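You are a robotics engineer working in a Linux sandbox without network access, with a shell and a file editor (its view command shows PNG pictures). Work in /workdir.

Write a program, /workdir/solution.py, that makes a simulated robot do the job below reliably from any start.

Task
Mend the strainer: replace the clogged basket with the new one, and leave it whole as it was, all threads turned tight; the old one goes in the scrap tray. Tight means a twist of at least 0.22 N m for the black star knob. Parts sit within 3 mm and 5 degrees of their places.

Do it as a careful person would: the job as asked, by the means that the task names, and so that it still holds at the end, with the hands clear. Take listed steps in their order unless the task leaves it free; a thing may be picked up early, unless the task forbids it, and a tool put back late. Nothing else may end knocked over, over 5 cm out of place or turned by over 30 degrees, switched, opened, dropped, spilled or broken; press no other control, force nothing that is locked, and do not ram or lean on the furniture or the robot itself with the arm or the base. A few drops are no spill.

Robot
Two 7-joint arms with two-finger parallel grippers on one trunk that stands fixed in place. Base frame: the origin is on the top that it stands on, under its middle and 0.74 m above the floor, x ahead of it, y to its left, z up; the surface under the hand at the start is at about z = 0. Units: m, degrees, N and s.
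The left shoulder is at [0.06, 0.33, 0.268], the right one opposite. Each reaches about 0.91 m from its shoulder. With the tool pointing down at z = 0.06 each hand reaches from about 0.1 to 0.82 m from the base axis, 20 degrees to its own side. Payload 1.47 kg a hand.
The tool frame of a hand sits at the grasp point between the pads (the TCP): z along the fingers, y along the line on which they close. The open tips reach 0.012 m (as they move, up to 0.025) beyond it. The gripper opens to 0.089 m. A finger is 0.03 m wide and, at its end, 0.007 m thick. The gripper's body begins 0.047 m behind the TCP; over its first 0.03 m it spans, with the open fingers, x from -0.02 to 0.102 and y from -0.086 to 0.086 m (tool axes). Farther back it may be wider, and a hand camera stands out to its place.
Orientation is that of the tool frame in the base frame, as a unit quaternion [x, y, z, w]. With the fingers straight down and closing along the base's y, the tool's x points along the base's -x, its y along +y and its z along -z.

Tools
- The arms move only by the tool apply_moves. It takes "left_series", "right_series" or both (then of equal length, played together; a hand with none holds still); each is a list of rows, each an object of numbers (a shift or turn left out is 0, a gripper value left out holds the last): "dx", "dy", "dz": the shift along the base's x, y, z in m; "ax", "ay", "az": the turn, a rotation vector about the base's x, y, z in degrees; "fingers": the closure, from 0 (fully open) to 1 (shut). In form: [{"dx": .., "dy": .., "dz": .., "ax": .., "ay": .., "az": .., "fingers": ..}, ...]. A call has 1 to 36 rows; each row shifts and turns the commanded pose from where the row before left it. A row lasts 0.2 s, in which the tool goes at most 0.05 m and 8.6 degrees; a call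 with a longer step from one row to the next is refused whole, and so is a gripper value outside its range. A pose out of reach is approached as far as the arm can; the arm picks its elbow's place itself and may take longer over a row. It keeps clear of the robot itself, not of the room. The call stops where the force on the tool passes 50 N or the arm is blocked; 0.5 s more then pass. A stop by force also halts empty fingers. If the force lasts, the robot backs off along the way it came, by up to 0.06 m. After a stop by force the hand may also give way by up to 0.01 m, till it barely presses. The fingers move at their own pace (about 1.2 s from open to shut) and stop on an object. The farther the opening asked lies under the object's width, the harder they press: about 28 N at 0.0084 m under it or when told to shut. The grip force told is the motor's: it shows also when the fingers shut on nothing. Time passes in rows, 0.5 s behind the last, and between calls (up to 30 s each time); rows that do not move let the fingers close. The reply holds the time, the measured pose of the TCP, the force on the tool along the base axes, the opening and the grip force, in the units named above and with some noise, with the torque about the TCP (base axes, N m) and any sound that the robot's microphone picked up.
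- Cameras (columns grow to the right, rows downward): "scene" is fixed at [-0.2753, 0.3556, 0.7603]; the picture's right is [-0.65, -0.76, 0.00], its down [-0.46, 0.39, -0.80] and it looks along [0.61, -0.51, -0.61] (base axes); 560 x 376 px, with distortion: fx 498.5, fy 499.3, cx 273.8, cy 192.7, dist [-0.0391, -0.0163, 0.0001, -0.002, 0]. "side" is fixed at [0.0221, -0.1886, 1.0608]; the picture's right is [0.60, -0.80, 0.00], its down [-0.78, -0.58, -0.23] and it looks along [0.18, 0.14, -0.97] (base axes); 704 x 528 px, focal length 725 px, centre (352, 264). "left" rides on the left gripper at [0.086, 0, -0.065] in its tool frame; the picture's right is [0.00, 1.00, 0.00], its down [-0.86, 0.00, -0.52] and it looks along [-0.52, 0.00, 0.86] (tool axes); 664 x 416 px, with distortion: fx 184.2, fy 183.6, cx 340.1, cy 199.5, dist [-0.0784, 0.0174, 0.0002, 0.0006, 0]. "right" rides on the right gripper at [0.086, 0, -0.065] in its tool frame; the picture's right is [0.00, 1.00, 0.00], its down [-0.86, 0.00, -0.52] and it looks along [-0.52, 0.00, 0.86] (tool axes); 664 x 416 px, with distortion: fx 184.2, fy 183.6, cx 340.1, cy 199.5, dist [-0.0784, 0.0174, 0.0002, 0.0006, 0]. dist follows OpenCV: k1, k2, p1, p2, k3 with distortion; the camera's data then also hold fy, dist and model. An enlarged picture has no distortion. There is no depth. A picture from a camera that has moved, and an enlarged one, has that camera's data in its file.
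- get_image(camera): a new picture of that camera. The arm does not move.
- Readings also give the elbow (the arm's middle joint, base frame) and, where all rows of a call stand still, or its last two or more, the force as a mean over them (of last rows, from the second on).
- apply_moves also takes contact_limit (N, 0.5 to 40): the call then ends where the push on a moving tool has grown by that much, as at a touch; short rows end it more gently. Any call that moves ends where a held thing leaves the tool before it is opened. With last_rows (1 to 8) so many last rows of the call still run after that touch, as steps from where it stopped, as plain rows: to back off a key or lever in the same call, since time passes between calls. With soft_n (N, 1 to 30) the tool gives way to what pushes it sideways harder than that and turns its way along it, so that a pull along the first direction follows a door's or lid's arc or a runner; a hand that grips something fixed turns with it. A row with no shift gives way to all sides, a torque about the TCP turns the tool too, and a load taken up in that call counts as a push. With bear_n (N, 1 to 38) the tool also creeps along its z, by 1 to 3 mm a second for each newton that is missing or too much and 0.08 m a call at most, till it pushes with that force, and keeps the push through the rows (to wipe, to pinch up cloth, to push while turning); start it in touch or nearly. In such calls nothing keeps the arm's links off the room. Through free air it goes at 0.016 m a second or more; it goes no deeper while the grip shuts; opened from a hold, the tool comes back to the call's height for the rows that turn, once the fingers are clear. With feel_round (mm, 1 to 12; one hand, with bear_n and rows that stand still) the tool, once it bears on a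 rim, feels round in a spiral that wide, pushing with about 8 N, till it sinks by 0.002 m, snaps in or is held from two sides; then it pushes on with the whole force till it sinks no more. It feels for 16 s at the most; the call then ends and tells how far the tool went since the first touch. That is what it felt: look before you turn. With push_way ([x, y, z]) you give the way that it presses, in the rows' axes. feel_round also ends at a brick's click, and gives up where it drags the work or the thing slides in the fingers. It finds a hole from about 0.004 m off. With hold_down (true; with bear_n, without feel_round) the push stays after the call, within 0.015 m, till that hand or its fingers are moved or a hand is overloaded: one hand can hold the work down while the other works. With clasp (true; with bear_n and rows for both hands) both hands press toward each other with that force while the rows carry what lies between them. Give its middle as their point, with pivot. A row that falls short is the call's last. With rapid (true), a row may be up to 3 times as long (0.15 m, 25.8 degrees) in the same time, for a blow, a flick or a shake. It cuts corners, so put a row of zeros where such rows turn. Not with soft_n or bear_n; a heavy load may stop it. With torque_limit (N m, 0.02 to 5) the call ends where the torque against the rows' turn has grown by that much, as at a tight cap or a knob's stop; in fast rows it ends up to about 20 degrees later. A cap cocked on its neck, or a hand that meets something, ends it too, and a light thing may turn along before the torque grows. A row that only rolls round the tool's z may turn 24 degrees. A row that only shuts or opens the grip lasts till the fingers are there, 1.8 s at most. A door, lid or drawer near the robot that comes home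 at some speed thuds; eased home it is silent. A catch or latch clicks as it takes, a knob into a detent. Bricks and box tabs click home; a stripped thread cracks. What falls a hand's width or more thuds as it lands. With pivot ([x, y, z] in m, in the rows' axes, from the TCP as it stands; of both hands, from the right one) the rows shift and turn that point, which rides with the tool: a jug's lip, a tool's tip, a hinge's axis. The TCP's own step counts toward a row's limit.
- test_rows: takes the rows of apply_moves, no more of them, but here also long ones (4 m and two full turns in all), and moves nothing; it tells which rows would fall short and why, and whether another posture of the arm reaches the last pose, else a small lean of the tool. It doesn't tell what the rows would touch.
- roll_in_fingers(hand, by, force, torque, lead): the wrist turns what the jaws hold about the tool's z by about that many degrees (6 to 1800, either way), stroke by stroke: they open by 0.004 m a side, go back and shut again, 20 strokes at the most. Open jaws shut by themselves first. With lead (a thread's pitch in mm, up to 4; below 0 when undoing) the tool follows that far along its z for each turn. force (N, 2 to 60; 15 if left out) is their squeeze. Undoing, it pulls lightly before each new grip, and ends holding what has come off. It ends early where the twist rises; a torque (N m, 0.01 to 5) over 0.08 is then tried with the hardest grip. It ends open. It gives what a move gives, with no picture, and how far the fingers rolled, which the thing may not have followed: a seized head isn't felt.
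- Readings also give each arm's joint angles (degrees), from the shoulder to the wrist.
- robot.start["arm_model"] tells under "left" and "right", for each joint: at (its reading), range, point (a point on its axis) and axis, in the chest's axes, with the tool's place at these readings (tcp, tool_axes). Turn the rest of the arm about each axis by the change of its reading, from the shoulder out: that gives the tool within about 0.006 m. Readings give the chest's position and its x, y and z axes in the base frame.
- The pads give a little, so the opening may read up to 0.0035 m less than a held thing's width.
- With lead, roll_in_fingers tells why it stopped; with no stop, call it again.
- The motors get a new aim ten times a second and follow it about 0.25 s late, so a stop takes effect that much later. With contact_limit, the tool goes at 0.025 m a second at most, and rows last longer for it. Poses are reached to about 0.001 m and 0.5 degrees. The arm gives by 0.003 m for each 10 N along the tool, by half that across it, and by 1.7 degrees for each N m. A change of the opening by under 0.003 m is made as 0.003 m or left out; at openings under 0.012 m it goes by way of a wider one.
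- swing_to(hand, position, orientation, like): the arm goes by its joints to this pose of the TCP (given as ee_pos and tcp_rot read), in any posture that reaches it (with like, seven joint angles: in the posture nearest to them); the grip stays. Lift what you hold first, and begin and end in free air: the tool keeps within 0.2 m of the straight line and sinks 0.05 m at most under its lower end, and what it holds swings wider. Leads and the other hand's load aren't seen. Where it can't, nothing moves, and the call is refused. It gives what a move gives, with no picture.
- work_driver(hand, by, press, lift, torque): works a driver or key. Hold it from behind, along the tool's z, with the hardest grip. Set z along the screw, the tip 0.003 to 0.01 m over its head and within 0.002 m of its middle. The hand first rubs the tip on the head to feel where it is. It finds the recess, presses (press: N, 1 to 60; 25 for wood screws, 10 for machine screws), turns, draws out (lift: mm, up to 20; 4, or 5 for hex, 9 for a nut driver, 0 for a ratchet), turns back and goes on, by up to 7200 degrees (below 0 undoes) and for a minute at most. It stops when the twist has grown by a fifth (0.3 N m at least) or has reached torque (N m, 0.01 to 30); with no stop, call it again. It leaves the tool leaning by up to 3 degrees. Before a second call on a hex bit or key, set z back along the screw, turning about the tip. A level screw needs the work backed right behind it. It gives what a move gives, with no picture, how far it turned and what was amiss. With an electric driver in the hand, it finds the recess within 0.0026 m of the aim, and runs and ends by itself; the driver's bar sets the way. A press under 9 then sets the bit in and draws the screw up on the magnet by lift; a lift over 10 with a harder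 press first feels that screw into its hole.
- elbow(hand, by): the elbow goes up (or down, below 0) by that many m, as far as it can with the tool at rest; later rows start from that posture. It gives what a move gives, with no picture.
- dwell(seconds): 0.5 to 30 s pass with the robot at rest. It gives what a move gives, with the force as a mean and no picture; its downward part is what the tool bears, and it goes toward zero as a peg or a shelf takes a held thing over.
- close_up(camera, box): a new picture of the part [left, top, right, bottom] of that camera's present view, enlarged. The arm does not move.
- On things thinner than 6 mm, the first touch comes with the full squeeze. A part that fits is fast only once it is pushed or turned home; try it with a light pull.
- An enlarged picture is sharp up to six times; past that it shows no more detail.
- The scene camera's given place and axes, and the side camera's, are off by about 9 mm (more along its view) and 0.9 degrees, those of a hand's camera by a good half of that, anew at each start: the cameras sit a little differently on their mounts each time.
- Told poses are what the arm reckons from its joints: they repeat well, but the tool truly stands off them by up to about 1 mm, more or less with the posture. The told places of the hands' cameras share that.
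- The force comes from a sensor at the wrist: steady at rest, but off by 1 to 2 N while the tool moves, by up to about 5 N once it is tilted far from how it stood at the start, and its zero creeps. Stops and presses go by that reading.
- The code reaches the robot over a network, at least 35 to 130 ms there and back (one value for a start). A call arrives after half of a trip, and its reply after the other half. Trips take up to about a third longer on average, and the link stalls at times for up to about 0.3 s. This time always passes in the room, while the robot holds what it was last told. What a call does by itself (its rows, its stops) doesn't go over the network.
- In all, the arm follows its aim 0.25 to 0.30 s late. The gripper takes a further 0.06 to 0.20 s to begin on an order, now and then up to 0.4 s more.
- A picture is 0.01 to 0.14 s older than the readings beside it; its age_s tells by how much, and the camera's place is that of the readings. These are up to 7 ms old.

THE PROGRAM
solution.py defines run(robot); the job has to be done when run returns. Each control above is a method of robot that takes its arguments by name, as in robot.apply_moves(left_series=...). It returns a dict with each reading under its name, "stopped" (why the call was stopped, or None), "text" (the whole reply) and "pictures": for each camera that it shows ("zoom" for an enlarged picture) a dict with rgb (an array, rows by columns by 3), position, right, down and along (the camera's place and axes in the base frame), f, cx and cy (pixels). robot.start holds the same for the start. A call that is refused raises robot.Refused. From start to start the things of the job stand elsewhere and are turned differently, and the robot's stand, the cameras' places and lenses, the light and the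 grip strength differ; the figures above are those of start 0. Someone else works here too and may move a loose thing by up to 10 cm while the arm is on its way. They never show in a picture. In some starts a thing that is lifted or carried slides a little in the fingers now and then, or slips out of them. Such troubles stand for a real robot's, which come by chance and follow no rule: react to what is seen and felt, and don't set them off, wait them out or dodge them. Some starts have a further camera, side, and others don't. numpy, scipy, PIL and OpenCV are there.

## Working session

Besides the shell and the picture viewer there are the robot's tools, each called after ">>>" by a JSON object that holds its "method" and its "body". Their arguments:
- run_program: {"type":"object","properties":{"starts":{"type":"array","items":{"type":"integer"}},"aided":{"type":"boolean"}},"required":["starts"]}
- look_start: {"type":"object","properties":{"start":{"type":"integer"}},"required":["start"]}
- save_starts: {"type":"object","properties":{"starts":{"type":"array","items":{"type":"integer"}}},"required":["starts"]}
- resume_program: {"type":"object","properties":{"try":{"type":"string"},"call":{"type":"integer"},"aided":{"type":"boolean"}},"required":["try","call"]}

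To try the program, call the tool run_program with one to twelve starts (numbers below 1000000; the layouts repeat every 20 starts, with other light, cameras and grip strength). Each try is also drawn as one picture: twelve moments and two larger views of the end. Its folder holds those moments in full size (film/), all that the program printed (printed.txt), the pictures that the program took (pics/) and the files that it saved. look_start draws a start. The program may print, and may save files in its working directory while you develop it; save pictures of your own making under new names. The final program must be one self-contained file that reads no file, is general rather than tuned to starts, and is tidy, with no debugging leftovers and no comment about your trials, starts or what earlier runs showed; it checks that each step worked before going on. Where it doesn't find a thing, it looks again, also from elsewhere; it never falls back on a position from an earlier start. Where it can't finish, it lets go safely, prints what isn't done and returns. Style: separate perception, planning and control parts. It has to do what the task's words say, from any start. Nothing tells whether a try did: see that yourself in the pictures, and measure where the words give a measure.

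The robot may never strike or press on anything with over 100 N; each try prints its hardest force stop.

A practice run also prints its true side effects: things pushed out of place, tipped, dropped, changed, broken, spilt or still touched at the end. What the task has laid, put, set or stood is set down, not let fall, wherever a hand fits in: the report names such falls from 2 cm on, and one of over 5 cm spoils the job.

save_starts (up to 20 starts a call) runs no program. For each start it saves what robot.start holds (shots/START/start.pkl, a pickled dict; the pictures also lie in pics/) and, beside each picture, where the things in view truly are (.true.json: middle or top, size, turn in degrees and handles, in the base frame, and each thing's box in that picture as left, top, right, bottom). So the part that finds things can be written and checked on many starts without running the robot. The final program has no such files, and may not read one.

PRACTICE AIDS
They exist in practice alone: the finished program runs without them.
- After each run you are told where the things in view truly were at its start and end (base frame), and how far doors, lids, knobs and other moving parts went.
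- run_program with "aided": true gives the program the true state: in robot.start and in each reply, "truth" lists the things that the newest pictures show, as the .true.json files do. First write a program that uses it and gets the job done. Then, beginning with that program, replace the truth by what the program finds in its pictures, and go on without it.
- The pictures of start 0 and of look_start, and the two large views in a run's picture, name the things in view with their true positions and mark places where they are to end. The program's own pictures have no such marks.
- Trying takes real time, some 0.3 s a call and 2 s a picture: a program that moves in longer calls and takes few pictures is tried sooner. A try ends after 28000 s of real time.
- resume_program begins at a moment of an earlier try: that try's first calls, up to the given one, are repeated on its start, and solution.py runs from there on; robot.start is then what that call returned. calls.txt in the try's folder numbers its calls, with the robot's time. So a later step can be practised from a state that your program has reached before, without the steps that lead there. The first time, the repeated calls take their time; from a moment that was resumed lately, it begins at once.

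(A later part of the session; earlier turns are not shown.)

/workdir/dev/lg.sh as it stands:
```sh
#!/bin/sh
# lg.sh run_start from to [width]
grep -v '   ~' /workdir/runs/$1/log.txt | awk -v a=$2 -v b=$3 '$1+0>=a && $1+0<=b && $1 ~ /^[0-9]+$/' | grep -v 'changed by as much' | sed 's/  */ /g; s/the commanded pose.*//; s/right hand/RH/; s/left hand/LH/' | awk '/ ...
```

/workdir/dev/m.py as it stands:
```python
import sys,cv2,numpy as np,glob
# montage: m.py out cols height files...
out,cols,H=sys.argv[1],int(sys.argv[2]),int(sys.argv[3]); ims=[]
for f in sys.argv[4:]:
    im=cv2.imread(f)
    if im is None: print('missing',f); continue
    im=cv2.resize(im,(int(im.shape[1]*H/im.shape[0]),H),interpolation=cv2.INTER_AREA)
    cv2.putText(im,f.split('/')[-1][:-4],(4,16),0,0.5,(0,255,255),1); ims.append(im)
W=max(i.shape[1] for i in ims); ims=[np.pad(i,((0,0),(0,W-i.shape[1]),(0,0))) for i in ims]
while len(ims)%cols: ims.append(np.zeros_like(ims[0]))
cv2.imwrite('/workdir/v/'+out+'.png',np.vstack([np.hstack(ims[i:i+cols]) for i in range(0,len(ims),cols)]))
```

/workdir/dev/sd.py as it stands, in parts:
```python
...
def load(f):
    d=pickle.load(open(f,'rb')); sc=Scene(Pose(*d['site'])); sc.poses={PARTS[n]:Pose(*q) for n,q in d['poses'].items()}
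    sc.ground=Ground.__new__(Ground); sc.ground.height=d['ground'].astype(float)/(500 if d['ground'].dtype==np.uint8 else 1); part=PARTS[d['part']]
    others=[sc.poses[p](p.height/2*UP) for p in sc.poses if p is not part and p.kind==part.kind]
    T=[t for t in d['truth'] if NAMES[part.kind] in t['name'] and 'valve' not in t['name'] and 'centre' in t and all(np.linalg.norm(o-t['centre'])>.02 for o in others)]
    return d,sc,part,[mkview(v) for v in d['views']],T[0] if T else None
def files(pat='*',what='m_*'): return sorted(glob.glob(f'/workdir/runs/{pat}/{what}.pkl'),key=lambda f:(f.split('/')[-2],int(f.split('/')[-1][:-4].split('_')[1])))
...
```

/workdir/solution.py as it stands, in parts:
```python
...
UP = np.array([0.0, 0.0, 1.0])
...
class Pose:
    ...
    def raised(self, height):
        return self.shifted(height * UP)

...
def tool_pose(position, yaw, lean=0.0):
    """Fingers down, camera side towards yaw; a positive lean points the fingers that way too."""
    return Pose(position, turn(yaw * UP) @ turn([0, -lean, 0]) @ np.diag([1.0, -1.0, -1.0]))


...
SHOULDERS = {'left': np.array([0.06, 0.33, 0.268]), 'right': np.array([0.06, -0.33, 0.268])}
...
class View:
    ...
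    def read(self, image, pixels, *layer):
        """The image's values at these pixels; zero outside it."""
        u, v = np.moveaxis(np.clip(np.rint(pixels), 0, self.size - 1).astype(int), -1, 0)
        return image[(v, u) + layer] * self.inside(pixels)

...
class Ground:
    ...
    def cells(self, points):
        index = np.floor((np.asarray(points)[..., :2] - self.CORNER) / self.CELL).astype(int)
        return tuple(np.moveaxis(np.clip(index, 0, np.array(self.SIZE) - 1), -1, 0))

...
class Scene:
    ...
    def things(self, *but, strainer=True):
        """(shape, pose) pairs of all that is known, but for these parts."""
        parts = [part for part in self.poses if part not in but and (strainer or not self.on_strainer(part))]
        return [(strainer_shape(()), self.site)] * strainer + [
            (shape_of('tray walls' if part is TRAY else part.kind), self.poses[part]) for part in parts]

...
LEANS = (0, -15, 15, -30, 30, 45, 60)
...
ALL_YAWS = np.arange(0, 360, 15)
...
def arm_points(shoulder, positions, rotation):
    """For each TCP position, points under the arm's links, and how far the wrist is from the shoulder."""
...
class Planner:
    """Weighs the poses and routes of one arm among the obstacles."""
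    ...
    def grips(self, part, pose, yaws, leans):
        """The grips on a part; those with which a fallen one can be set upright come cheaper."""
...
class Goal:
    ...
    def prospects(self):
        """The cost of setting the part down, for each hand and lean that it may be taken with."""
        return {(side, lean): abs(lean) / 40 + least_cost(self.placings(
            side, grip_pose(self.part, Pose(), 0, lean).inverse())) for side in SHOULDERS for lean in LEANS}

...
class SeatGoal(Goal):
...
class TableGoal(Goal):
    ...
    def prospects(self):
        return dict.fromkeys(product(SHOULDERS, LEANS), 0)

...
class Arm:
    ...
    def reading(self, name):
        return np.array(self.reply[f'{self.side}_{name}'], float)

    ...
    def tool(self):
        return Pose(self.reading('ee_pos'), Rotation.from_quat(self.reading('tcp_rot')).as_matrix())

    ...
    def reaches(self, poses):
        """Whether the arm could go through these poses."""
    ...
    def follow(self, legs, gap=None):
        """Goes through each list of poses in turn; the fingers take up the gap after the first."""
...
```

View /workdir/v/g.png

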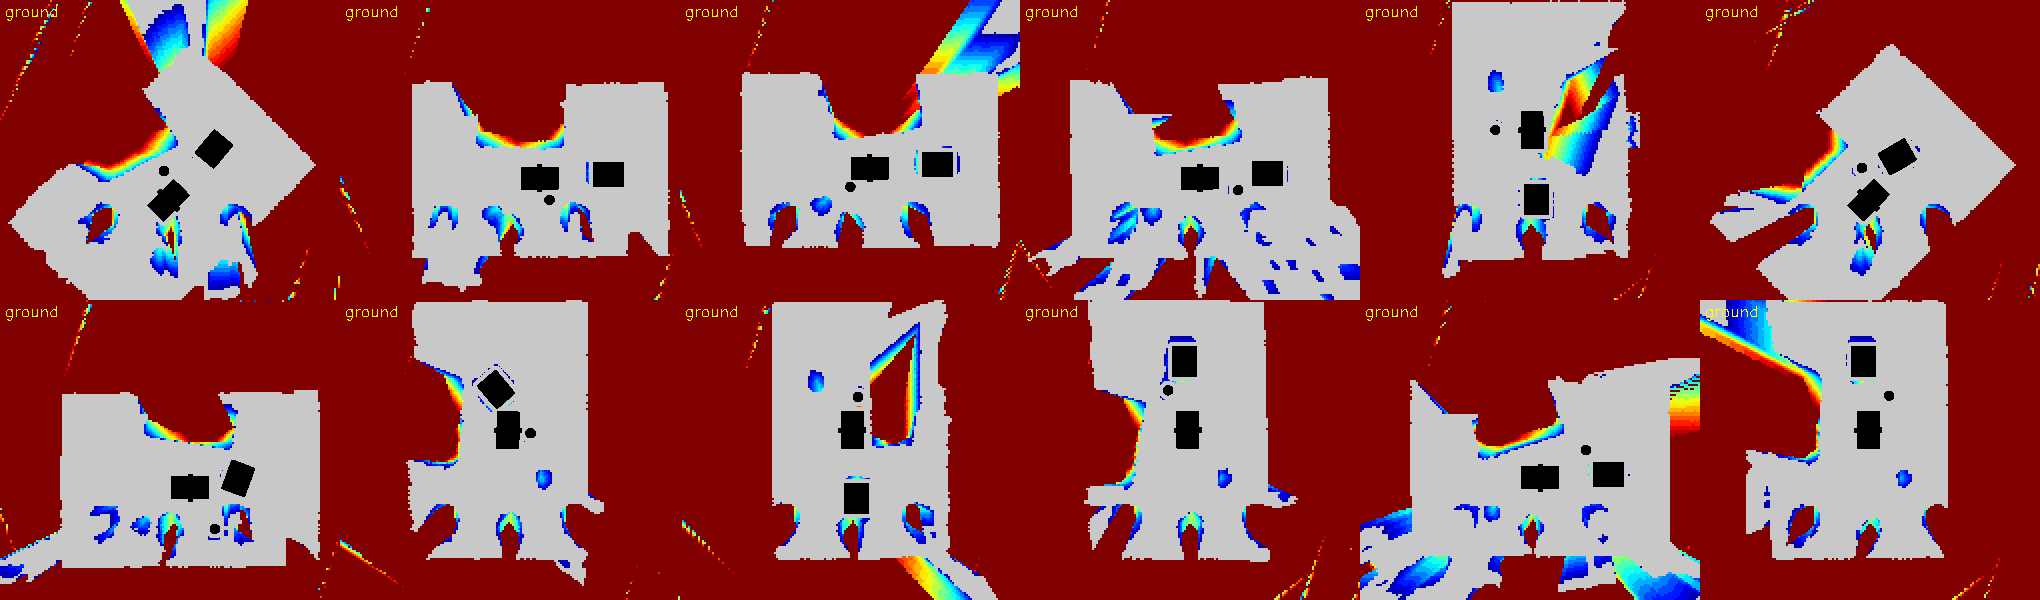

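```bash
cd /workdir && dev/lg.sh 017_start206 325 540 135 | grep -v 'gap\|let_go'; echo; dev/lg.sh 017_start211 295 335 135 
```

```text
 328 501.3 at right [0.3104 0.0406 0.1149] yaw -0 lean -0 cost 0.3
 329 501.3 rest new basket 0.69 [0.3114 0.0405 0. ] yaw 0 tilt 0 err [ 1.4 -0.5 0. ] ttilt 0
 329 501.3 grips right 0.1s [(0.2, 90, 0), (0.2, 15, 0), (0.2, 105, 0)]
 333 504.6 at right [0.3117 0.0406 0.1158] yaw 0 lean -0 cost 0.3
 334 507.8 felt False dz -0.2 [-0.1 0.4 0. ]
 335 507.8 rest new basket 0.65 [ 0.3113 0.0403 -0.0002] yaw -0 tilt 0 err [ 1.3 -0.7 -0.2] ttilt 0
 336 509.8 set_down SeatGoal
 340 516.0 at right [0.1479 0.0065 0.1962] yaw 1 lean -0 cost 0.1
 341 516.0 held new basket 0.61 moved [-0.5 0.5 0.3] lean -0.0 err [-0. 0. -0.1] ttilt 1
 345 519.2 at right [0.1491 0.0073 0.1957] yaw 0 lean -0 cost 0.1
 346 524.4 felt True dz 21.8 [-0.3 0.3 -0.9]
 347 524.4 held new basket 0.66 moved [-0.1 0.1 -0.3] lean 0.0 err [ 0.5 -0.7 0.1] ttilt 1
 347 524.4 !! Setback the new basket would not go down into its place
 350 527.5 set_down SeatGoal
 354 530.7 at right [0.149 0.0077 0.1965] yaw 0 lean -0 cost 0.1
 355 530.7 held new basket 0.62 moved [-0.1 -0.2 0.5] lean 0.1 err [-0.1 -0.7 -0. ] ttilt 1
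 359 533.9 at right [0.1492 0.0071 0.1955] yaw 1 lean -0 cost 0.1
 360 539.1 felt True dz 22.5 [ 0. 0.5 -1.1]
 361 539.1 held new basket 0.67 moved [ 0.2 -0.1 -0.5] lean 0.1 err [0.9 0.3 0. ] ttilt 1
 361 539.1 !! Setback the new basket would not go down into its place
 364 542.3 set_down TableGoal
 368 549.4 at right [0.3608 0.0223 0.0886] yaw 15 lean 0 cost 1.6
 369 549.4 held new basket 0.55 moved [-0.2 0. 4. ] lean 0.6 err [ 1.2 -0. -0.5] ttilt 1
 373 552.7 at right [0.3613 0.0223 0.0935] yaw 15 lean 1 cost 1.6
 374 555.0 felt True dz 3.8 [-0.3 0.8 0.4]
 379 559.6 at right [0.3598 0.023 0.1159] yaw 15 lean 1 cost 0.0
 380 559.6 rest new basket 0.72 [0.361 0.0225 0.0001] yaw 16 tilt 0 err [ 1. -0.5 0.1] ttilt 0
 380 559.6 fetch new basket SeatGoal
 380 559.6 grips right 0.1s [(0.2, 30, 0), (0.2, 15, 0), (0.3, 105, 0)]
 384 562.8 at right [0.3615 0.0226 0.1158] yaw 15 lean 0 cost 0.2
 385 562.8 rest new basket 0.72 [0.361 0.0226 0.0001] yaw 16 tilt 0 err [ 1. -0.4 0.1] ttilt 0
 385 562.8 grips right 0.1s [(0.2, 30, 0), (0.2, 15, 0), (0.3, 105, 0)]
 389 566.1 at right [0.3612 0.0225 0.1158] yaw 15 lean 0 cost 0.2
 390 569.3 felt False dz -0.2 [-0.1 0.4 0. ]
 391 569.3 rest new basket 0.63 [ 0.3609 0.0226 -0.0001] yaw 16 tilt 0 err [ 0.9 -0.4 -0.1] ttilt 0
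 392 571.5 set_down SeatGoal
 396 578.3 at right [0.1495 0.0066 0.196 ] yaw 0 lean -0 cost 0.1
 397 578.3 held new basket 0.59 moved [-0.6 0.3 0.5] lean -0.2 err [-0.2 0.3 -0.7] ttilt 0
 401 581.5 at right [0.1496 0.007 0.1961] yaw 0 lean -0 cost 0.1
 402 587.8 felt True dz 3.3 [0. 0.4 0.3]
 407 592.7 at right [0.1506 0.0081 0.1962] yaw 0 lean -0 cost 0.0
 408 592.7 rest new basket 0.68 [0.1525 0.0075 0.03 ] yaw -1 tilt 0 err [2.5 0.5 0. ] ttilt 0
 408 592.7 fetch new basket SeatGoal
 408 592.7 grips right 0.0s [(0.3, 0, 0), (1.9, 90, 0), (4.4, -180, 0)]
 412 596.0 at right [0.1518 0.0072 0.1962] yaw 0 lean 0 cost 0.3
 413 596.0 rest new basket 0.68 [0.1501 0.0073 0.0301] yaw 1 tilt 0 err [0.1 0.3 0.1] ttilt 0
 413 596.0 grips right 0.0s [(0.3, 0, 0), (1.9, 90, 0), (4.4, -180, 0)]
 417 599.2 at right [0.1501 0.0068 0.1949] yaw 0 lean -0 cost 0.3
 418 605.0 felt False dz -0.6 [-0.1 0.3 0.4]
 419 605.0 rest new basket 0.69 [0.1501 0.0074 0.03 ] yaw 1 tilt 0 err [ 0.1 0.4 -0. ] ttilt 0
 420 607.0 set_down SeatGoal
 422 609.5 at right [0.1495 0.0067 0.1958] yaw 0 lean 0 cost 0.1
 423 609.5 held new basket 0.60 moved [-0.5 0.4 0.3] lean 0.3 err [ 0.3 -0.7 -0.3] ttilt 0
 427 612.7 at right [0.1495 0.0066 0.196 ] yaw 0 lean 0 cost 0.1
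 428 618.9 felt True dz 3.6 [0. 0.2 0.8]
 433 623.9 at right [0.1494 0.0058 0.1959] yaw -0 lean 0 cost 0.0
 434 623.9 rest new basket 0.66 [0.1521 0.0065 0.03 ] yaw -2 tilt 0 err [ 3.1 0.5 -0. ] ttilt 0
 434 623.9 fetch new basket SeatGoal
 434 623.9 grips right 0.0s [(0.3, 0, 0), (1.9, 90, 0), (4.4, -180, 0)]
 436 625.5 at right [0.1524 0.0066 0.1959] yaw 0 lean -0 cost 0.3
 437 625.5 rest new basket 0.66 [0.1521 0.0065 0.03 ] yaw -2 tilt 0 err [ 3.1 0.5 -0. ] ttilt 0
 437 625.5 grips right 0.0s [(0.3, 0, 0), (1.9, 90, 0), (4.4, -180, 0)]
 441 628.6 at right [0.1514 0.0071 0.1961] yaw 0 lean 0 cost 0.3
 442 634.4 felt False dz 0.6 [0.2 0.4 0.2]
 443 634.4 rest new basket 0.70 [0.1499 0.0063 0.0298] yaw -3 tilt 0 err [ 0.9 0.3 -0.2] ttilt 0
 444 636.6 set_down SeatGoal
 448 640.6 at right [0.1521 0.0065 0.1962] yaw 0 lean -0 cost 0.1
 449 640.6 held new basket 0.60 moved [-0.6 0.2 0.2] lean -0.3 err [ 0.3 -0.5 0.2] ttilt 0
 453 643.9 at right [0.1521 0.0068 0.1954] yaw 0 lean -0 cost 0.1
 454 650.0 felt True dz 3.7 [0.4 0.3 0.6]
 457 653.4 at right [0.1525 0.0062 0.1957] yaw 0 lean -0 cost 0.0
 458 653.4 rest new basket 0.67 [0.1499 0.0059 0.0301] yaw 1 tilt 0 err [ 0.9 -0.1 0.1] ttilt 0
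 458 653.4 put_on magnet plug
 458 653.4 fetch magnet plug SeatGoal
 458 653.4 grips right 0.1s [(1.3, -60, 0), (1.5, -75, 0), (1.5, -45, 0)]
 462 659.4 at right [0.1346 0.1622 0.0837] yaw -60 lean 0 cost 1.3
 463 659.4 rest plug 0.80 [ 0.1352 0.1623 -0.0001] yaw -60 tilt 0 err [ 1.2 0.3 -0.6] ttilt 0
 463 659.4 grips right 0.1s [(1.3, -60, 0), (1.5, -75, 0), (1.5, -45, 0)]
 467 662.6 at right [0.135 0.1625 0.0848] yaw -59 lean -0 cost 1.3
 468 665.4 felt False dz -0.2 [0.2 0.4 0.1]
 469 665.4 rest plug 0.62 [ 0.1351 0.1622 -0.0002] yaw -61 tilt 0 err [ 1.1 0.2 -0.7] ttilt 0
 470 667.1 set_down SeatGoal
 472 668.7 . apply_moves stopped in row 6 (RH): the held thing left the tool; 
 472 668.7 !! Lost the magnet plug was not where it should be
 477 673.8 search magnet plug
 481 680.6 at right [0.1755 0.116 0.301 ] yaw 81 lean 0 cost 1.4
 482 680.6 new [[0.159, 0.173]] truth [([0.155, 0.177, 0.018], 0), ([-0.153, 0.045, 0.027], 0)]
 482 680.6 cand plug 0.3s [(0.72, [0.157, 0.177], 0), (0.24, [0.367, 0.26], 0), (0.18, [-0.118, 0.048], 0)]
 486 685.6 at right [0.1991 0.1332 0.3003] yaw 9 lean 0 cost 1.5
 491 692.3 at right [0.1996 0.1329 0.2992] yaw 149 lean -0 cost 2.0
 492 692.3 identify plug 2s 0.93 [0.1554 0.1763 0.0001] yaw 1 tilt 0 err [ 0.4 -0.7 -0.4] ttilt 0
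 492 692.3 fetch magnet plug SeatGoal
 492 692.3 grips right 0.1s [(1.2, -45, 0), (1.3, -60, 0), (1.5, -30, 0)]
 496 703.0 at right [0.156 0.1768 0.0844] yaw -60 lean 0 cost 1.3
 497 703.0 rest plug 0.05 [0.1592 0.1762 0.0001] yaw 1 tilt 0 err [ 80.2 -18.8 -0.4] ttilt 0
 497 703.0 !! Lost the magnet plug was not where it should be
 501 707.1 search magnet plug
 505 713.9 at right [0.1953 0.1365 0.3 ] yaw 79 lean -0 cost 1.4
 506 713.9 new [[0.078, 0.194]] truth [([0.079, 0.195, 0.018], 0)]
 506 713.9 cand plug 0.3s [(0.63, [0.079, 0.193], 0), (0.24, [0.351, 0.264], 0), (0.15, [0.312, 0.269], 0)]
 510 718.7 at right [0.1185 0.1136 0.2999] yaw 18 lean 0 cost 3.0
   [6 short: the arm would meet the other arm]
 521 725.0 at right [0.1581 0.113 0.2997] yaw 128 lean 0 cost 4.0
 522 725.0 identify plug 2s 0.91 [0.08 0.194 0.0002] yaw 1 tilt 0 err [ 1. -1. -0.3] ttilt 0
 522 725.0 fetch magnet plug SeatGoal
 522 725.0 grips left 0.1s [(5.6, 150, 45), (5.7, 135, 45), (6.0, 150, 60)]
 526 733.5 at right [ 0.3304 -0.2975 0.4197] yaw -0 lean 0 cost 0.0
 528 739.2 calibrate
 532 747.4 at left [0.1491 0.0061 0.3 ] yaw 146 lean 0 cost 0.8
 537 753.1 at left [0.1492 0.0064 0.3 ] yaw -74 lean -0 cost 0.4

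 295 478.4 at right [ 0.1603 -0.0295 0.1193] yaw -30 lean 0 cost 0.0
 296 478.4 rest old basket 0.92 [ 0.1597 -0.0312 0.0041] yaw -29 tilt 0 err [-0.3 -1.2 0.1] ttilt 0
 296 478.4 put_on new basket
 296 478.4 fetch new basket SeatGoal
 296 478.4 grips right 0.1s [(9.9, -60, 60), (11.1, 90, 0), (11.8, 45, 0)]
 300 486.1 at right [ 0.6593 -0.0318 0.2691] yaw -60 lean 60 cost 9.9
 301 486.1 rest new basket 0.47 [ 0.6636 -0.041 0.0001] yaw -0 tilt 0 err [-1.4 -1. 0.1] ttilt 0
 301 486.1 grips right 0.1s [(10.0, -60, 60), (11.1, 90, 0), (11.9, 135, -15)]
 305 489.4 at right [ 0.6586 -0.0327 0.2685] yaw -60 lean 60 cost 10.0
 306 496.3 felt True dz 92.1 [ 0.2 -0.3 0.4]
 307 496.3 rest new basket 0.46 [ 0.6638 -0.0408 0.0001] yaw -0 tilt 0 err [-1.2 -0.8 0.1] ttilt 0
 307 496.3 !! Setback the hand met something on its way to the new basket
 309 498.8 fetch new basket SeatGoal
 309 498.8 grips right 0.1s [(10.0, -60, 60), (11.1, 90, 0), (11.9, 135, -15)]
 313 503.1 at right [ 0.6592 -0.0318 0.2686] yaw -60 lean 60 cost 10.0
 314 503.1 rest new basket 0.48 [ 0.6637 -0.0409 0.0002] yaw -0 tilt 0 err [-1.3 -0.9 0.2] ttilt 0
 314 503.1 grips right 0.1s [(10.0, -60, 60), (11.1, 90, 0), (11.9, 135, -15)]
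 318 506.5 at right [ 0.6582 -0.0322 0.268 ] yaw -60 lean 60 cost 10.0
 319 513.6 felt True dz 90.5 [ 0.3 -0.1 0.9]
 320 513.6 rest new basket 0.46 [ 0.6639 -0.0406 0.0003] yaw -0 tilt 0 err [-1.1 -0.6 0.3] ttilt 0
 320 513.6 !! Setback the hand met something on its way to the new basket
 323 516.9 fetch new basket SeatGoal
 323 516.9 grips right 0.1s [(10.0, -60, 60), (11.1, 90, 0), (11.8, 120, 0)]
 327 521.2 at right [ 0.6584 -0.0318 0.2681] yaw -60 lean 60 cost 10.0
 328 521.2 rest new basket 0.47 [ 0.6635 -0.0408 0.0003] yaw -0 tilt 0 err [-1.5 -0.8 0.3] ttilt 0
 328 521.2 grips right 0.1s [(10.0, -60, 60), (11.0, 90, 0), (11.9, 135, -15)]
 332 524.5 at right [ 0.6577 -0.032 0.2685] yaw -60 lean 60 cost 10.0
 333 531.6 felt True dz 91.7 [ 0.8 -0.1 2.6]
 334 531.6 rest new basket 0.45 [ 0.6638 -0.0408 0.0004] yaw -1 tilt 0 err [-1.2 -0.8 0.4] ttilt 0
 334 531.6 !! Setback the hand met something on its way to the new basket
```

```bash
cd /workdir && dev/lg.sh 017_start217 270 370 135 | grep -v 'gap\|let_go\|felt'; dev/lg.sh 017_start213 270 300 135 | grep -v 'gap\|let_go\|felt'
```

```text
 271 455.5 at right [0.2388 0.0681 0.1156] yaw 135 lean 1 cost 0.0
 272 455.5 rest old basket 0.75 [ 0.2384 0.068 -0. ] yaw 135 tilt 0 err [-0.6 -1. -0. ] ttilt 0
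 272 455.5 fetch clogged basket TrayGoal
 272 455.5 grips right 0.3s [(5.2, -90, 45), (5.4, 90, 0), (5.4, 105, 0)]
 276 459.3 at right [0.2381 0.0684 0.1156] yaw 135 lean 0 cost 5.5
 277 459.3 rest old basket 0.80 [ 0.2385 0.0681 -0.0001] yaw 135 tilt 0 err [-0.5 -0.9 -0.1] ttilt 0
 277 459.3 grips right 0.3s [(5.2, -90, 45), (5.4, 90, 0), (5.4, 105, 0)]
 281 463.2 at right [0.2388 0.0679 0.1162] yaw 135 lean -0 cost 5.5
 283 466.7 rest old basket 0.85 [ 0.2385 0.068 -0. ] yaw 136 tilt 0 err [-0.5 -1. -0. ] ttilt 0
 284 468.9 set_down TrayGoal
 284 468.9 at right [0.2386 0.0678 0.0648] yaw 135 lean 0 NONE
 284 468.9 set_down TableGoal
 288 472.7 at right [0.2384 0.0669 0.0901] yaw 135 lean 0 cost 1.8
 289 472.7 held old basket 0.87 moved [-0.5 -0.5 0.1] lean 0.2 err [ 0.1 -1.4 0.1] ttilt 0
 293 476.6 at right [0.2395 0.0681 0.0902] yaw 135 lean 0 cost 1.8
 299 484.0 at right [0.2394 0.0684 0.1157] yaw 135 lean 0 cost 0.0
 300 484.0 rest old basket 0.76 [ 0.2386 0.0681 -0. ] yaw 135 tilt 0 err [-0.4 -0.9 -0. ] ttilt 0
 300 484.0 fetch clogged basket TrayGoal
 300 484.0 grips right 0.3s [(5.2, -90, 45), (5.4, 90, 0), (5.4, 105, 0)]
 304 487.9 at right [0.2382 0.0687 0.1154] yaw 135 lean -0 cost 5.5
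 305 487.9 rest old basket 0.82 [ 0.2386 0.068 -0.0001] yaw 135 tilt 0 err [-0.4 -1. -0.1] ttilt 0
 305 487.9 grips right 0.3s [(5.2, -90, 45), (5.4, 90, 0), (5.4, 105, 0)]
 309 491.7 at right [0.2388 0.0679 0.1161] yaw 135 lean 0 cost 5.5
 311 495.2 rest old basket 0.85 [ 0.239 0.068 -0.0001] yaw 136 tilt 0 err [-0. -1. -0.1] ttilt 0
 312 497.6 set_down TrayGoal
 312 497.6 at right [0.2385 0.0682 0.0641] yaw 135 lean -0 NONE
 312 497.6 set_down TableGoal
 316 501.4 at right [0.2384 0.0674 0.0892] yaw 135 lean 0 cost 1.8
 317 501.4 held old basket 0.86 moved [-0.5 -0.7 0.2] lean 0.2 err [-0.6 -0.6 -0.2] ttilt 1
 321 505.1 at right [0.2384 0.0674 0.0888] yaw 135 lean -0 cost 1.8
 327 512.5 at right [0.2394 0.068 0.1164] yaw 135 lean 0 cost 0.0
 328 512.5 rest old basket 0.73 [0.2382 0.0679 0. ] yaw 135 tilt 0 err [-0.8 -1.1 0. ] ttilt 0
 328 512.5 fetch clogged basket TrayGoal
 328 512.5 grips right 0.3s [(5.2, -90, 45), (5.4, 90, 0), (5.4, 105, 0)]
 332 516.4 at right [0.2384 0.068 0.1162] yaw 135 lean -0 cost 5.5
 333 516.4 rest old basket 0.81 [ 0.2382 0.068 -0. ] yaw 135 tilt 0 err [-0.8 -1. -0. ] ttilt 0
 333 516.4 grips right 0.3s [(5.2, -90, 45), (5.4, 90, 0), (5.4, 105, 0)]
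 335 518.5 at right [0.2381 0.0682 0.1158] yaw 135 lean -0 cost 5.5
 337 521.8 rest old basket 0.85 [ 0.2387 0.0679 -0.0001] yaw 135 tilt 0 err [-0.3 -1.1 -0.1] ttilt 0
 338 524.2 set_down TrayGoal
 338 524.2 at right [0.2383 0.068 0.0632] yaw 135 lean -0 NONE
 338 524.2 set_down TableGoal
 342 528.0 at right [0.2388 0.0674 0.0882] yaw 135 lean -0 cost 1.8
 343 528.0 held old basket 0.86 moved [-0.4 -0.9 0.2] lean 0.2 err [-0.5 -1.6 -0.3] ttilt 0
 347 531.9 at right [0.2392 0.0684 0.0878] yaw 134 lean 0 cost 1.8
 353 539.2 at right [0.2397 0.0689 0.1154] yaw 135 lean -0 cost 0.0
 354 539.2 rest old basket 0.75 [ 0.2388 0.068 -0. ] yaw 135 tilt 0 err [-0.2 -1. -0. ] ttilt 0
 354 539.2 fetch clogged basket TrayGoal
 354 539.2 grips right 0.3s [(5.2, -90, 45), (5.4, 90, 0), (5.4, 105, 0)]
 358 543.0 at right [0.2383 0.0682 0.1157] yaw 135 lean -0 cost 5.5
 359 543.0 rest old basket 0.80 [ 0.2388 0.0681 -0.0001] yaw 135 tilt 0 err [-0.2 -0.9 -0.1] ttilt 0
 359 543.0 grips right 0.3s [(5.2, -90, 45), (5.4, 90, 0), (5.4, 105, 0)]
 362 546.0 at right [0.2385 0.0681 0.1158] yaw 135 lean -0 cost 5.5
 364 549.3 rest old basket 0.87 [ 0.2387 0.0681 -0.0001] yaw 135 tilt 0 err [-0.3 -0.9 -0.1] ttilt 0
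 365 551.5 set_down TrayGoal
 365 551.5 at right [0.239 0.0684 0.0633] yaw 135 lean 0 NONE
 365 551.5 set_down TableGoal
 369 555.4 at right [0.2382 0.0677 0.0883] yaw 135 lean -0 cost 1.8
 370 555.4 held old basket 0.85 moved [-0.6 -0.2 -0.7] lean 0.4 err [-0.5 -0.9 -0.3] ttilt 0
 272 440.2 at right [0.2386 0.0489 0.116 ] yaw 135 lean 1 cost 0.0
 273 440.2 rest old basket 0.75 [0.2389 0.0494 0.0001] yaw 133 tilt 0 err [-1.1 0.4 0.1] ttilt 0
 273 440.2 fetch clogged basket TrayGoal
 273 440.2 grips right 0.3s [(5.1, -90, 45), (5.3, 105, 45), (5.5, 150, 45)]
 277 445.1 at right [0.241 0.041 0.1186] yaw 105 lean 45 cost 5.3
 278 445.1 rest old basket 0.48 [0.2394 0.0491 0.0002] yaw 134 tilt 0 err [-0.6 0.1 0.2] ttilt 0
 278 445.1 grips right 0.3s [(5.1, -90, 45), (5.3, 105, 45), (5.5, -15, 45)]
 282 448.9 at right [0.2414 0.0413 0.1188] yaw 105 lean 45 cost 5.3
 284 452.6 rest old basket 0.47 [0.239 0.0489 0.0003] yaw 133 tilt 0 err [-1. -0.1 0.3] ttilt 0
 285 454.7 set_down TrayGoal
 290 467.0 at right [0.8506 0.0036 0.1455] yaw 30 lean 45 cost 2.6
 291 467.0 rest tray 0.82 [ 0.839 0.0291 -0.0001] yaw 0 tilt 0 err [-1. -0.9 -0.1] ttilt 0
 292 467.0 held old basket 0.46 moved [-0.3 -0.5 -1.2] lean 44.7 err [-0.5 -0.4 -0.6] ttilt 0
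 296 471.0 at right [0.848 0.0048 0.1464] yaw 29 lean 45 cost 3.5
```

```bash
cd /workdir && for s in 200 201 209 210 215; do echo == $s; grep ' calib ' runs/017_start$s/log.txt | sed 's/  */ /g' | cut -c1-130; n=$(grep -m1 'would not go down' runs/017_start$s/log.txt | awk '{print $1}'); dev/lg.sh 017_start$s $((n-7)) $((n+15)) 135 | grep -v 'set_down'; done
```

```text
== 200
 23 33.4 calib 0.63 [0.1484 0.0066 0. ] yaw 135 tilt 0 [-1.5 -1.4 -4.7] err [ 0.4 -0.4 0. ] ttilt 0
 392 591.9 at right [0.1511 0.0068 0.2209] yaw 0 lean 0 cost 0.1
 393 591.9 held new basket 0.60 moved [-0.7 0.2 -0.1] lean 0.2 err [-1.1 -0.5 -0.3] ttilt 0
 397 595.1 at right [0.152 0.007 0.2203] yaw 0 lean 0 cost 0.1
 398 601.5 felt True dz 22.5 [-0.2 0.2 -0.4]
 399 601.5 held new basket 0.63 moved [0.2 0. 0.3] lean 0.3 err [-1.2 -0.7 -0.8] ttilt 0
 399 601.5 !! Setback the new basket would not go down into its place
 406 608.2 at right [0.1517 0.0072 0.2207] yaw 0 lean 0 cost 0.1
 407 608.2 held new basket 0.60 moved [-0.5 0.1 0.3] lean 0.4 err [-1.5 -0.3 -1.1] ttilt 0
 411 611.5 at right [0.1517 0.0069 0.2209] yaw 0 lean -0 cost 0.1
 412 618.8 felt True dz 3.4 [-0.3 -0.1 0.7]
 412 618.8 let_go new basket
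== 201
 22 32.1 calib 0.64 [ 0.2594 -0.1491 0. ] yaw 90 tilt 0 [-3.2 3.1 -1.7] err [-0.6 0.9 0. ] ttilt 0
 489 750.4 at right [ 0.2596 -0.085 0.2303] yaw 150 lean 0 cost 0.2
 490 750.4 held knob 0.55 moved [ 0.2 0.4 -0. ] lean 0.3 err [-0.5 0.5 -0.4] ttilt 1
 494 753.8 at right [ 0.2588 -0.0857 0.2294] yaw 150 lean 0 cost 0.2
 495 756.0 felt True dz 11.1 [-0.1 0. 0.1]
 496 756.0 held knob 0.51 moved [-0. 0.3 -0.4] lean 0.3 err [-0.4 0.8 0.5] ttilt 0
 496 756.0 !! Setback the second knob would not go down into its place
 503 762.6 at right [ 0.2587 -0.0859 0.2291] yaw 150 lean 0 cost 0.2
 504 762.6 held knob 0.53 moved [-0.1 -0.3 0.3] lean 0.3 err [-0.3 0.6 0.5] ttilt 0
 508 766.0 at right [ 0.2593 -0.0855 0.2294] yaw 150 lean 0 cost 0.2
 509 768.5 felt True dz 3.7 [ 0.3 -0.2 0.9]
 509 768.5 run_down second knob
== 209
 32 49.5 calib 0.66 [ 0.2112 -0.1009 0. ] yaw 90 tilt 0 [-3. -4.9 -3.6] err [ 1.2 -0.9 0. ] ttilt 0
 363 543.0 calib 0.59 [ 0.2102 -0.101 0. ] yaw 90 tilt 0 [-0.9 0.2 -1. ] err [-138.8 -280. 152. ] ttilt 0
 691 998.6 at left [ 0.212 -0.0373 0.2292] yaw 30 lean -0 cost 0.2
 692 998.6 held knob 0.61 moved [-0.1 0.4 0.3] lean -0.0 err [ 0.9 -0.8 -0.5] ttilt 0
 695 1001.3 at left [ 0.211 -0.0365 0.2295] yaw 30 lean 0 cost 0.2
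 696 1003.4 felt True dz 10.7 [ 0.7 0.7 -0.7]
 697 1003.4 held knob 0.60 moved [-0. 0. -0.1] lean 0.0 err [ 1.5 -0.4 -0.2] ttilt 0
 697 1003.4 !! Setback the second knob would not go down into its place
 704 1010.0 at left [ 0.2113 -0.0365 0.2291] yaw 30 lean 0 cost 0.2
 705 1010.0 held knob 0.62 moved [-0.2 0.1 -0.1] lean 0.0 err [ 1.3 -0.2 -0.4] ttilt 0
 709 1013.4 at left [ 0.2104 -0.0366 0.2287] yaw 30 lean -0 cost 0.2
 710 1015.9 felt True dz 3.7 [0.3 0.2 0.6]
 710 1015.9 run_down second knob
== 210
 23 37.2 calib 0.65 [0.4986 0.0097 0. ] yaw -1 tilt 0 [ 5.5 -5.2 -7.6] err [-1.4 -0.3 0. ] ttilt 0
 455 745.9 at left [0.5622 0.0096 0.2291] yaw 60 lean 1 cost 0.2
 456 745.9 held knob 0.62 moved [ 0.3 -0.9 0.6] lean 0.4 err [-0.6 -0.1 -0.3] ttilt 0
 459 748.9 at left [0.5637 0.0085 0.2293] yaw 59 lean 1 cost 0.2
 460 751.2 felt True dz 10.9 [-0.6 0.5 0.4]
 461 751.2 held knob 0.59 moved [ 0. -0. -0.4] lean 0.4 err [-0.9 -0.3 -0.7] ttilt 0
 461 751.2 !! Setback the second knob would not go down into its place
 468 758.6 at left [0.5641 0.0089 0.2288] yaw 59 lean 0 cost 0.2
 469 758.6 held knob 0.61 moved [ 0.1 -0. 0.1] lean 0.3 err [-0.9 0.3 -0.3] ttilt 0
 473 762.7 at left [0.5638 0.0083 0.2294] yaw 59 lean 1 cost 0.2
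 474 765.3 felt True dz 3.4 [1.2 1.7 0.5]
 474 765.3 run_down second knob
== 215
 23 34.3 calib 0.64 [ 0.2611 -0.0511 0. ] yaw 90 tilt 0 [ 4.6 -4.2 -0.7] err [ 1.1 -1.1 0. ] ttilt 0
 429 658.5 at right [ 0.2611 -0.115 0.2288] yaw 150 lean 0 cost 0.2
 430 658.5 held knob 0.54 moved [ 0. -0.3 -0.4] lean 0.0 err [ 0.8 -1.2 0.5] ttilt 0
 434 662.3 at right [ 0.262 -0.1147 0.2282] yaw 150 lean 0 cost 0.2
 435 664.5 felt True dz 12.0 [-0.8 0.6 -1.1]
 436 664.5 held knob 0.51 moved [-0.1 0.1 0.5] lean 0.0 err [ 0.8 -1.1 0.5] ttilt 0
 436 664.5 !! Setback the first knob would not go down into its place
 441 670.0 at right [ 0.2606 -0.1151 0.2285] yaw 150 lean 0 cost 0.2
 442 670.0 held knob 0.55 moved [-0.1 -0.1 -0.2] lean 0.0 err [ 0.4 -0.3 -0.2] ttilt 0
 446 673.7 at right [ 0.2612 -0.1156 0.2291] yaw 150 lean 0 cost 0.2
 447 676.3 felt True dz 3.9 [-0.4 0.4 -0.1]
 447 676.3 run_down first knob
```

```bash
cd /workdir && cat > /tmp/t1.py <<'E'
def run(robot):
    np.set_printoptions(precision=3,suppress=True,linewidth=200)
    r=robot.dwell(seconds=.5)
    for side in ('right',):
        a=Arm.__new__(Arm); a.robot,a.side,a.reply,a.load=robot,side,r,None
        def show(tag):
            t=a.tool; links,st=arm_points(SHOULDERS[side],t.p[None],t.R)
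            print(tag,t.p,round(t.yaw),round(t.lean),a.reading('joint angles'),'elbow',a.reading('elbow'),'model',links[0,1]+.06*UP, a.reply['clock'])
        show('start')
        a.reply=robot.elbow(hand=side,by=0.3); show('up'); print(a.reply['text'][:300])
        print(a.reaches([tool_pose(a.tool.p,90,0)]))
        a.follow([[tool_pose(a.tool.p,90,0)]]); show('lean0')
        a.reply=robot.elbow(hand=side,by=0.3); show('up')
        a.follow([[a.tool.raised(.25)]]); show('high')
        a.reply=robot.elbow(hand=side,by=0.3); show('up')
E
cat src/[1234]*.py /tmp/t1.py > solution.py; sed -n '609,613p' runs/017_start202/calls.txt | cut -c1-200
```

```text
609 971.8 s apply_moves
610 972.7 s apply_moves
611 973.6 s apply_moves
612 973.8 s close_up
613 974.2 s test_rows
```

>>> {"method": "resume_program", "body": {"try": "017_start202", "call": 611}}

```text
start 202: the program crashed; ended at 977 s after 4 calls; force stops 0; side effects: none; picture: runs/018_start202/film.png
truly, at the start (base frame, m): new basket middle [0.218, -0.002, 0.036], turned -47.0 degrees; bell cover middle [0.31, -0.1, 0.098], turned -90.0 degrees; yellow clamp bar middle [0.31, -0.1, 0.158], turned -90.0 degrees; black star knob middle [0.31, -0.036, 0.175], turned -90.0 degrees; black star knob middle [0.31, -0.164, 0.175], turned -90.0 degrees; scrap tray top [0.33, -0.44, 0.004], turned -90.0 degrees; leaflet middle [0.583, -0.138, 0.133], turned -82.0 degrees
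truly, at the end (base frame, m): new basket middle [0.309, -0.099, 0.066], turned -46.0 degrees; bell cover middle [0.31, -0.1, 0.098], turned -18.0 degrees; yellow clamp bar middle [0.408, 0.181, 0.006], turned -90.0 degrees; black star knob middle [0.267, 0.159, 0.011], turned 148.0 degrees; black star knob middle [0.329, 0.081, 0.011], turned 113.0 degrees; clogged basket middle [0.33, -0.441, 0.04], turned 165.0 degrees; scrap tray top [0.33, -0.44, 0.004], turned -90.0 degrees; red-plugged valve body middle [0.124, 0.14, 0.027], turned -77.0 degrees; leaflet middle [0.583, -0.138, 0.133], turned -82.0 degrees
start [0.407 0.178 0.061] 90 15 [  66.6   69.9  -48.5   47.9 -119.8  -69.1  117.4] elbow [ 0.21  -0.082  0.336] model [ 0.184 -0.17   0.487] 974.8
up [0.406 0.178 0.061] 90 15 [  63.4   67.5  -37.9   46.9 -130.3  -66.   120.7] elbow [ 0.217 -0.088  0.342] model [ 0.184 -0.171  0.487] 975.9
clock: 975.9
left_ee_pos: [0.171, 0.3301, 1.1649]
left_tcp_rot: [0.215, -0.002, 0.977, 0.0]
left_wrist_force: [0.4, -1.1, -1.4]
left_torque: [-0.17, -0.13, -0.04]
left_finger_gap: 0.04
left_gripper_force: 0.0
left_joint angles: [4.3, -9.7, -2.9, 34.7, -3.6, -0.1, 2.1]
left_elbow: [0.0619, 0.3329, 0.
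False
Traceback (most recent call last):
  File "solution.py", line 1462, in run
    a.follow([[tool_pose(a.tool.p,90,0)]]); show('lean0')
    ~~~~~~~~^^^^^^^^^^^^^^^^^^^^^^^^^^^^^^
  File "solution.py", line 1415, in follow
    self.play(rows)
    ~~~~~~~~~^^^^^^
  File "solution.py", line 1396, in play
    raise Setback(stop or 'a pose was out of reach')
<run_path>.Setback: a pose was out of reach
```

```bash
cd /workdir && ls runs/017_start211/*.pkl | head -3; cat > /tmp/b.py <<'E'
exec(open('/workdir/dev/sd.py').read())
f=files('017_start211')[-1]; d,sc,part,V,T=load(f); print(f,part.name)
for side in SHOULDERS:
    P=Planner(sc.ground,sc.things(part),side)
    print(side,[(round(float(c),1),round(t.yaw),round(t.lean)) for c,t in P.grips(part,sc.poses[part],ALL_YAWS,LEANS)[:8]])
g=SeatGoal(sc,part,'right'); print({k:round(float(v),1) for k,v in g.prospects().items()})
i,j=sc.ground.cells(sc.poses[part].p); np.set_printoptions(linewidth=250)
print((sc.ground.height[i-16:i+17:4,j-30:j+9:2]*100).round().astype(int))
E
python3 /tmp/b.py; ls runs/017_start211/pics | head -12; python3 dev/m.py t 2 400 $(ls runs/017_start211/pics/*right.png | sed -n 2,5p)
cat > /tmp/t1.py <<'E'
def run(robot):
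    np.set_printoptions(precision=4,suppress=True,linewidth=200)
    r=robot.dwell(seconds=.5)
    side='left' if r['left_ee_pos'][2]<.5 else 'right'
    a=Arm.__new__(Arm); a.robot,a.side,a.reply,a.load=robot,side,r,None
    print(a.tool.p,a.reply['clock'],a.gap)
    a.reply=robot.apply_moves(**{side+'_series':[{}]*2},bear_n=6,feel_round=3)
    print(a.tool.p,a.reply['clock'],a.gap,a.reply['stopped'],a.reading('wrist_force')); print([l for l in a.reply['text'].split('\n') if not l.startswith(('left_','right_','chest'))])
    a.reply=robot.dwell(seconds=.5); print(a.tool.p,a.reading('wrist_force'))
E
cat src/[1234]*.py /tmp/t1.py > solution.py
```

```text
000_left.json
000_left.png
000_right.json
000_right.png
000_scene.json
000_scene.png
000_side.json
000_side.png
004_left.json
004_left.png
005_right.json
005_right.pngls: cannot access 'runs/017_start211/*.pkl': No such file or directory
Traceback (most recent call last):
  File "/tmp/b.py", line 2, in <module>
    f=files('017_start211')[-1]; d,sc,part,V,T=load(f); print(f,part.name)
      ~~~~~~~~~~~~~~~~~~~~~^^^^
IndexError: list index out of range
```

>>> {"method": "resume_program", "body": {"try": "017_start206", "call": 346}}

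```text
start 206: the program ran to its end; ended at 545 s after 3 calls; force stops 0; side effects: strainer basket is still touched; picture: runs/019_start206/film.png
truly, at the start (base frame, m): new basket middle [0.31, 0.041, 0.036], turned -107.0 degrees; bell cover middle [0.148, 0.007, 0.098], turned -45.0 degrees; yellow clamp bar middle [0.148, 0.007, 0.158], turned -45.0 degrees; black star knob middle [0.103, 0.052, 0.175], turned -45.0 degrees; black star knob middle [0.194, -0.038, 0.175], turned -45.0 degrees; scrap tray top [0.366, -0.137, 0.004], turned 115.0 degrees; scrap tray middle [0.366, -0.137, 0.02], turned 115.0 degrees; leaflet middle [0.347, 0.332, 0.133], turned -47.0 degrees
truly, at the end (base frame, m): new basket middle [0.147, 0.007, 0.066], turned -104.0 degrees; magnet plug middle [0.134, 0.162, 0.018], turned -106.0 degrees; bell cover middle [0.503, 0.08, 0.054], turned -90.0 degrees; yellow clamp bar middle [0.559, -0.09, 0.006], turned -60.0 degrees; black star knob middle [0.446, -0.006, 0.011], turned -60.0 degrees; black star knob middle [0.219, 0.134, 0.011], turned 85.0 degrees; clogged basket middle [0.365, -0.138, 0.04], turned -45.0 degrees; scrap tray top [0.366, -0.137, 0.004], turned 115.0 degrees; scrap tray middle [0.366, -0.137, 0.02], turned 115.0 degrees; red-plugged valve body middle [-0.153, 0.045, 0.027], turned -32.0 degrees; leaflet middle [0.347, 0.332, 0.133], turned -47.0 degrees
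[0.1492 0.0079 0.113 ] 525.4 0.0449
[0.1462 0.0074 0.0939] 544.2 0.0446 None [ 4.  -1.3  6. ]
['clock: 544.2', "right joints allow a turn about the tool's z of: [110.0, -250.0]", 'the right tool went since the first touch: [-0.0031, -0.0008, -0.0002]']
[0.1462 0.0074 0.0939] [ 3.8 -1.4  5.8]
```

View /workdir/v/t.png

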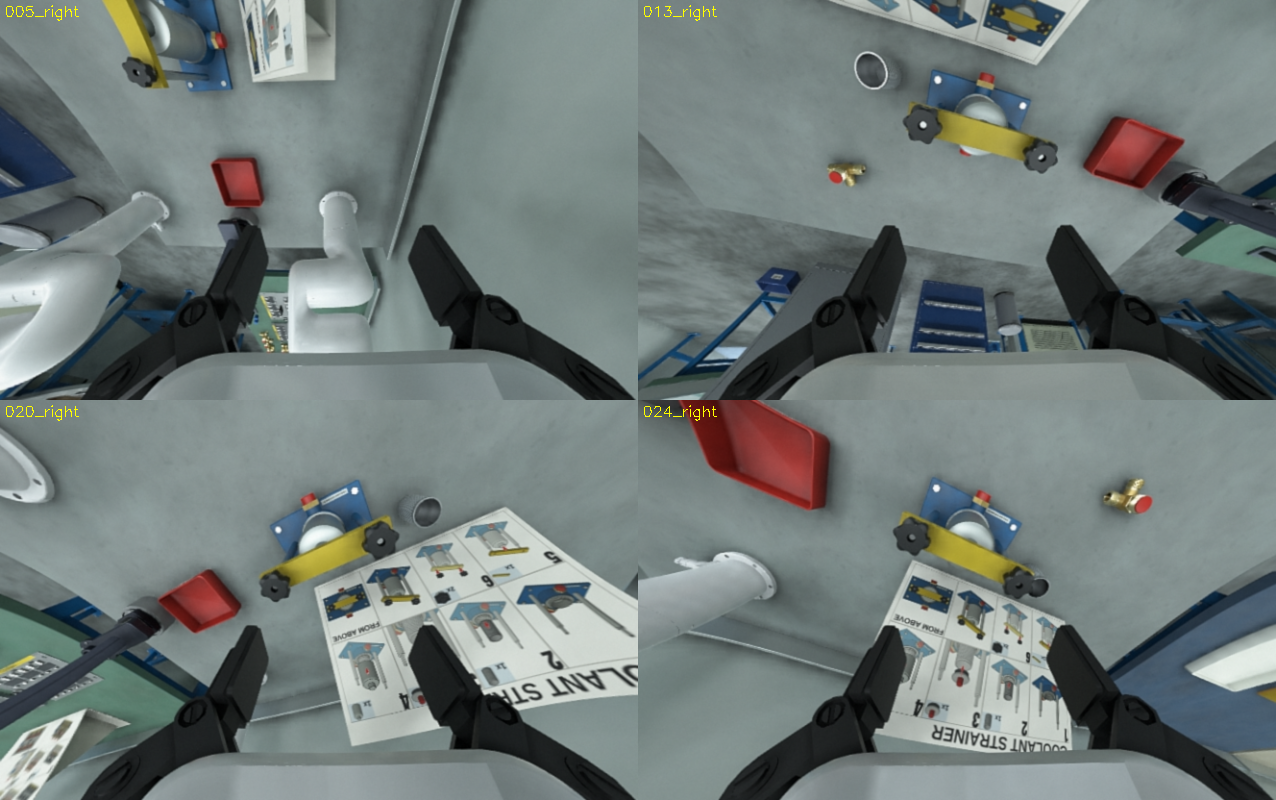

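>>> {"method": "resume_program", "body": {"try": "017_start210", "call": 460}}

```text
start 210: the program ran to its end; ended at 756 s after 3 calls; force stops 0; side effects: strainer knob is still touched; picture: runs/020_start210/film.png
truly, at the start (base frame, m): new basket middle [0.483, -0.104, 0.036], turned 118.0 degrees; bell cover middle [0.5, 0.01, 0.098], turned 0.0 degrees; yellow clamp bar middle [0.5, 0.01, 0.158], turned 0.0 degrees; black star knob middle [0.436, 0.01, 0.175], turned 0.0 degrees; black star knob middle [0.564, 0.01, 0.175], turned 0.0 degrees; scrap tray top [0.701, 0.071, 0.004], turned -139.0 degrees; red-plugged valve body middle [0.26, -0.176, 0.027], turned 13.0 degrees
truly, at the end (base frame, m): new basket middle [0.5, 0.009, 0.066], turned 88.0 degrees; bell cover middle [0.5, 0.009, 0.098], turned -1.0 degrees; yellow clamp bar middle [0.5, 0.01, 0.158], turned 0.0 degrees; black star knob middle [0.436, 0.01, 0.175], turned -124.0 degrees; black star knob middle [0.564, 0.01, 0.183], turned -121.0 degrees; clogged basket middle [0.7, 0.072, 0.04], turned 46.0 degrees; scrap tray top [0.701, 0.071, 0.004], turned -139.0 degrees; scrap tray middle [0.701, 0.071, 0.02], turned -139.0 degrees; leaflet middle [0.551, 0.354, 0.133], turned -2.0 degrees; red-plugged valve body middle [0.26, -0.176, 0.027], turned 13.0 degrees
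[0.564  0.0084 0.2065] 752.4 0.0353
[0.5639 0.0092 0.1986] 754.9 0.0353 stopped in row 2 (left hand): it sank and bears again, or is held from two sides; the commanded pose is now the measured one [0.2 0.1 0.2]
['clock: 754.9', "left joints allow a turn about the tool's z of: [290.0, -90.0]", 'the left tool went since the first touch: [-0.0003, 0.0007, -0.0076]', 'stopped in row 2 (left hand): it sank and bears again, or is held from two sides; the commanded pose is now the measured one']
[0.5639 0.0092 0.1986] [ 0.3 -0.2 -0.1]
```

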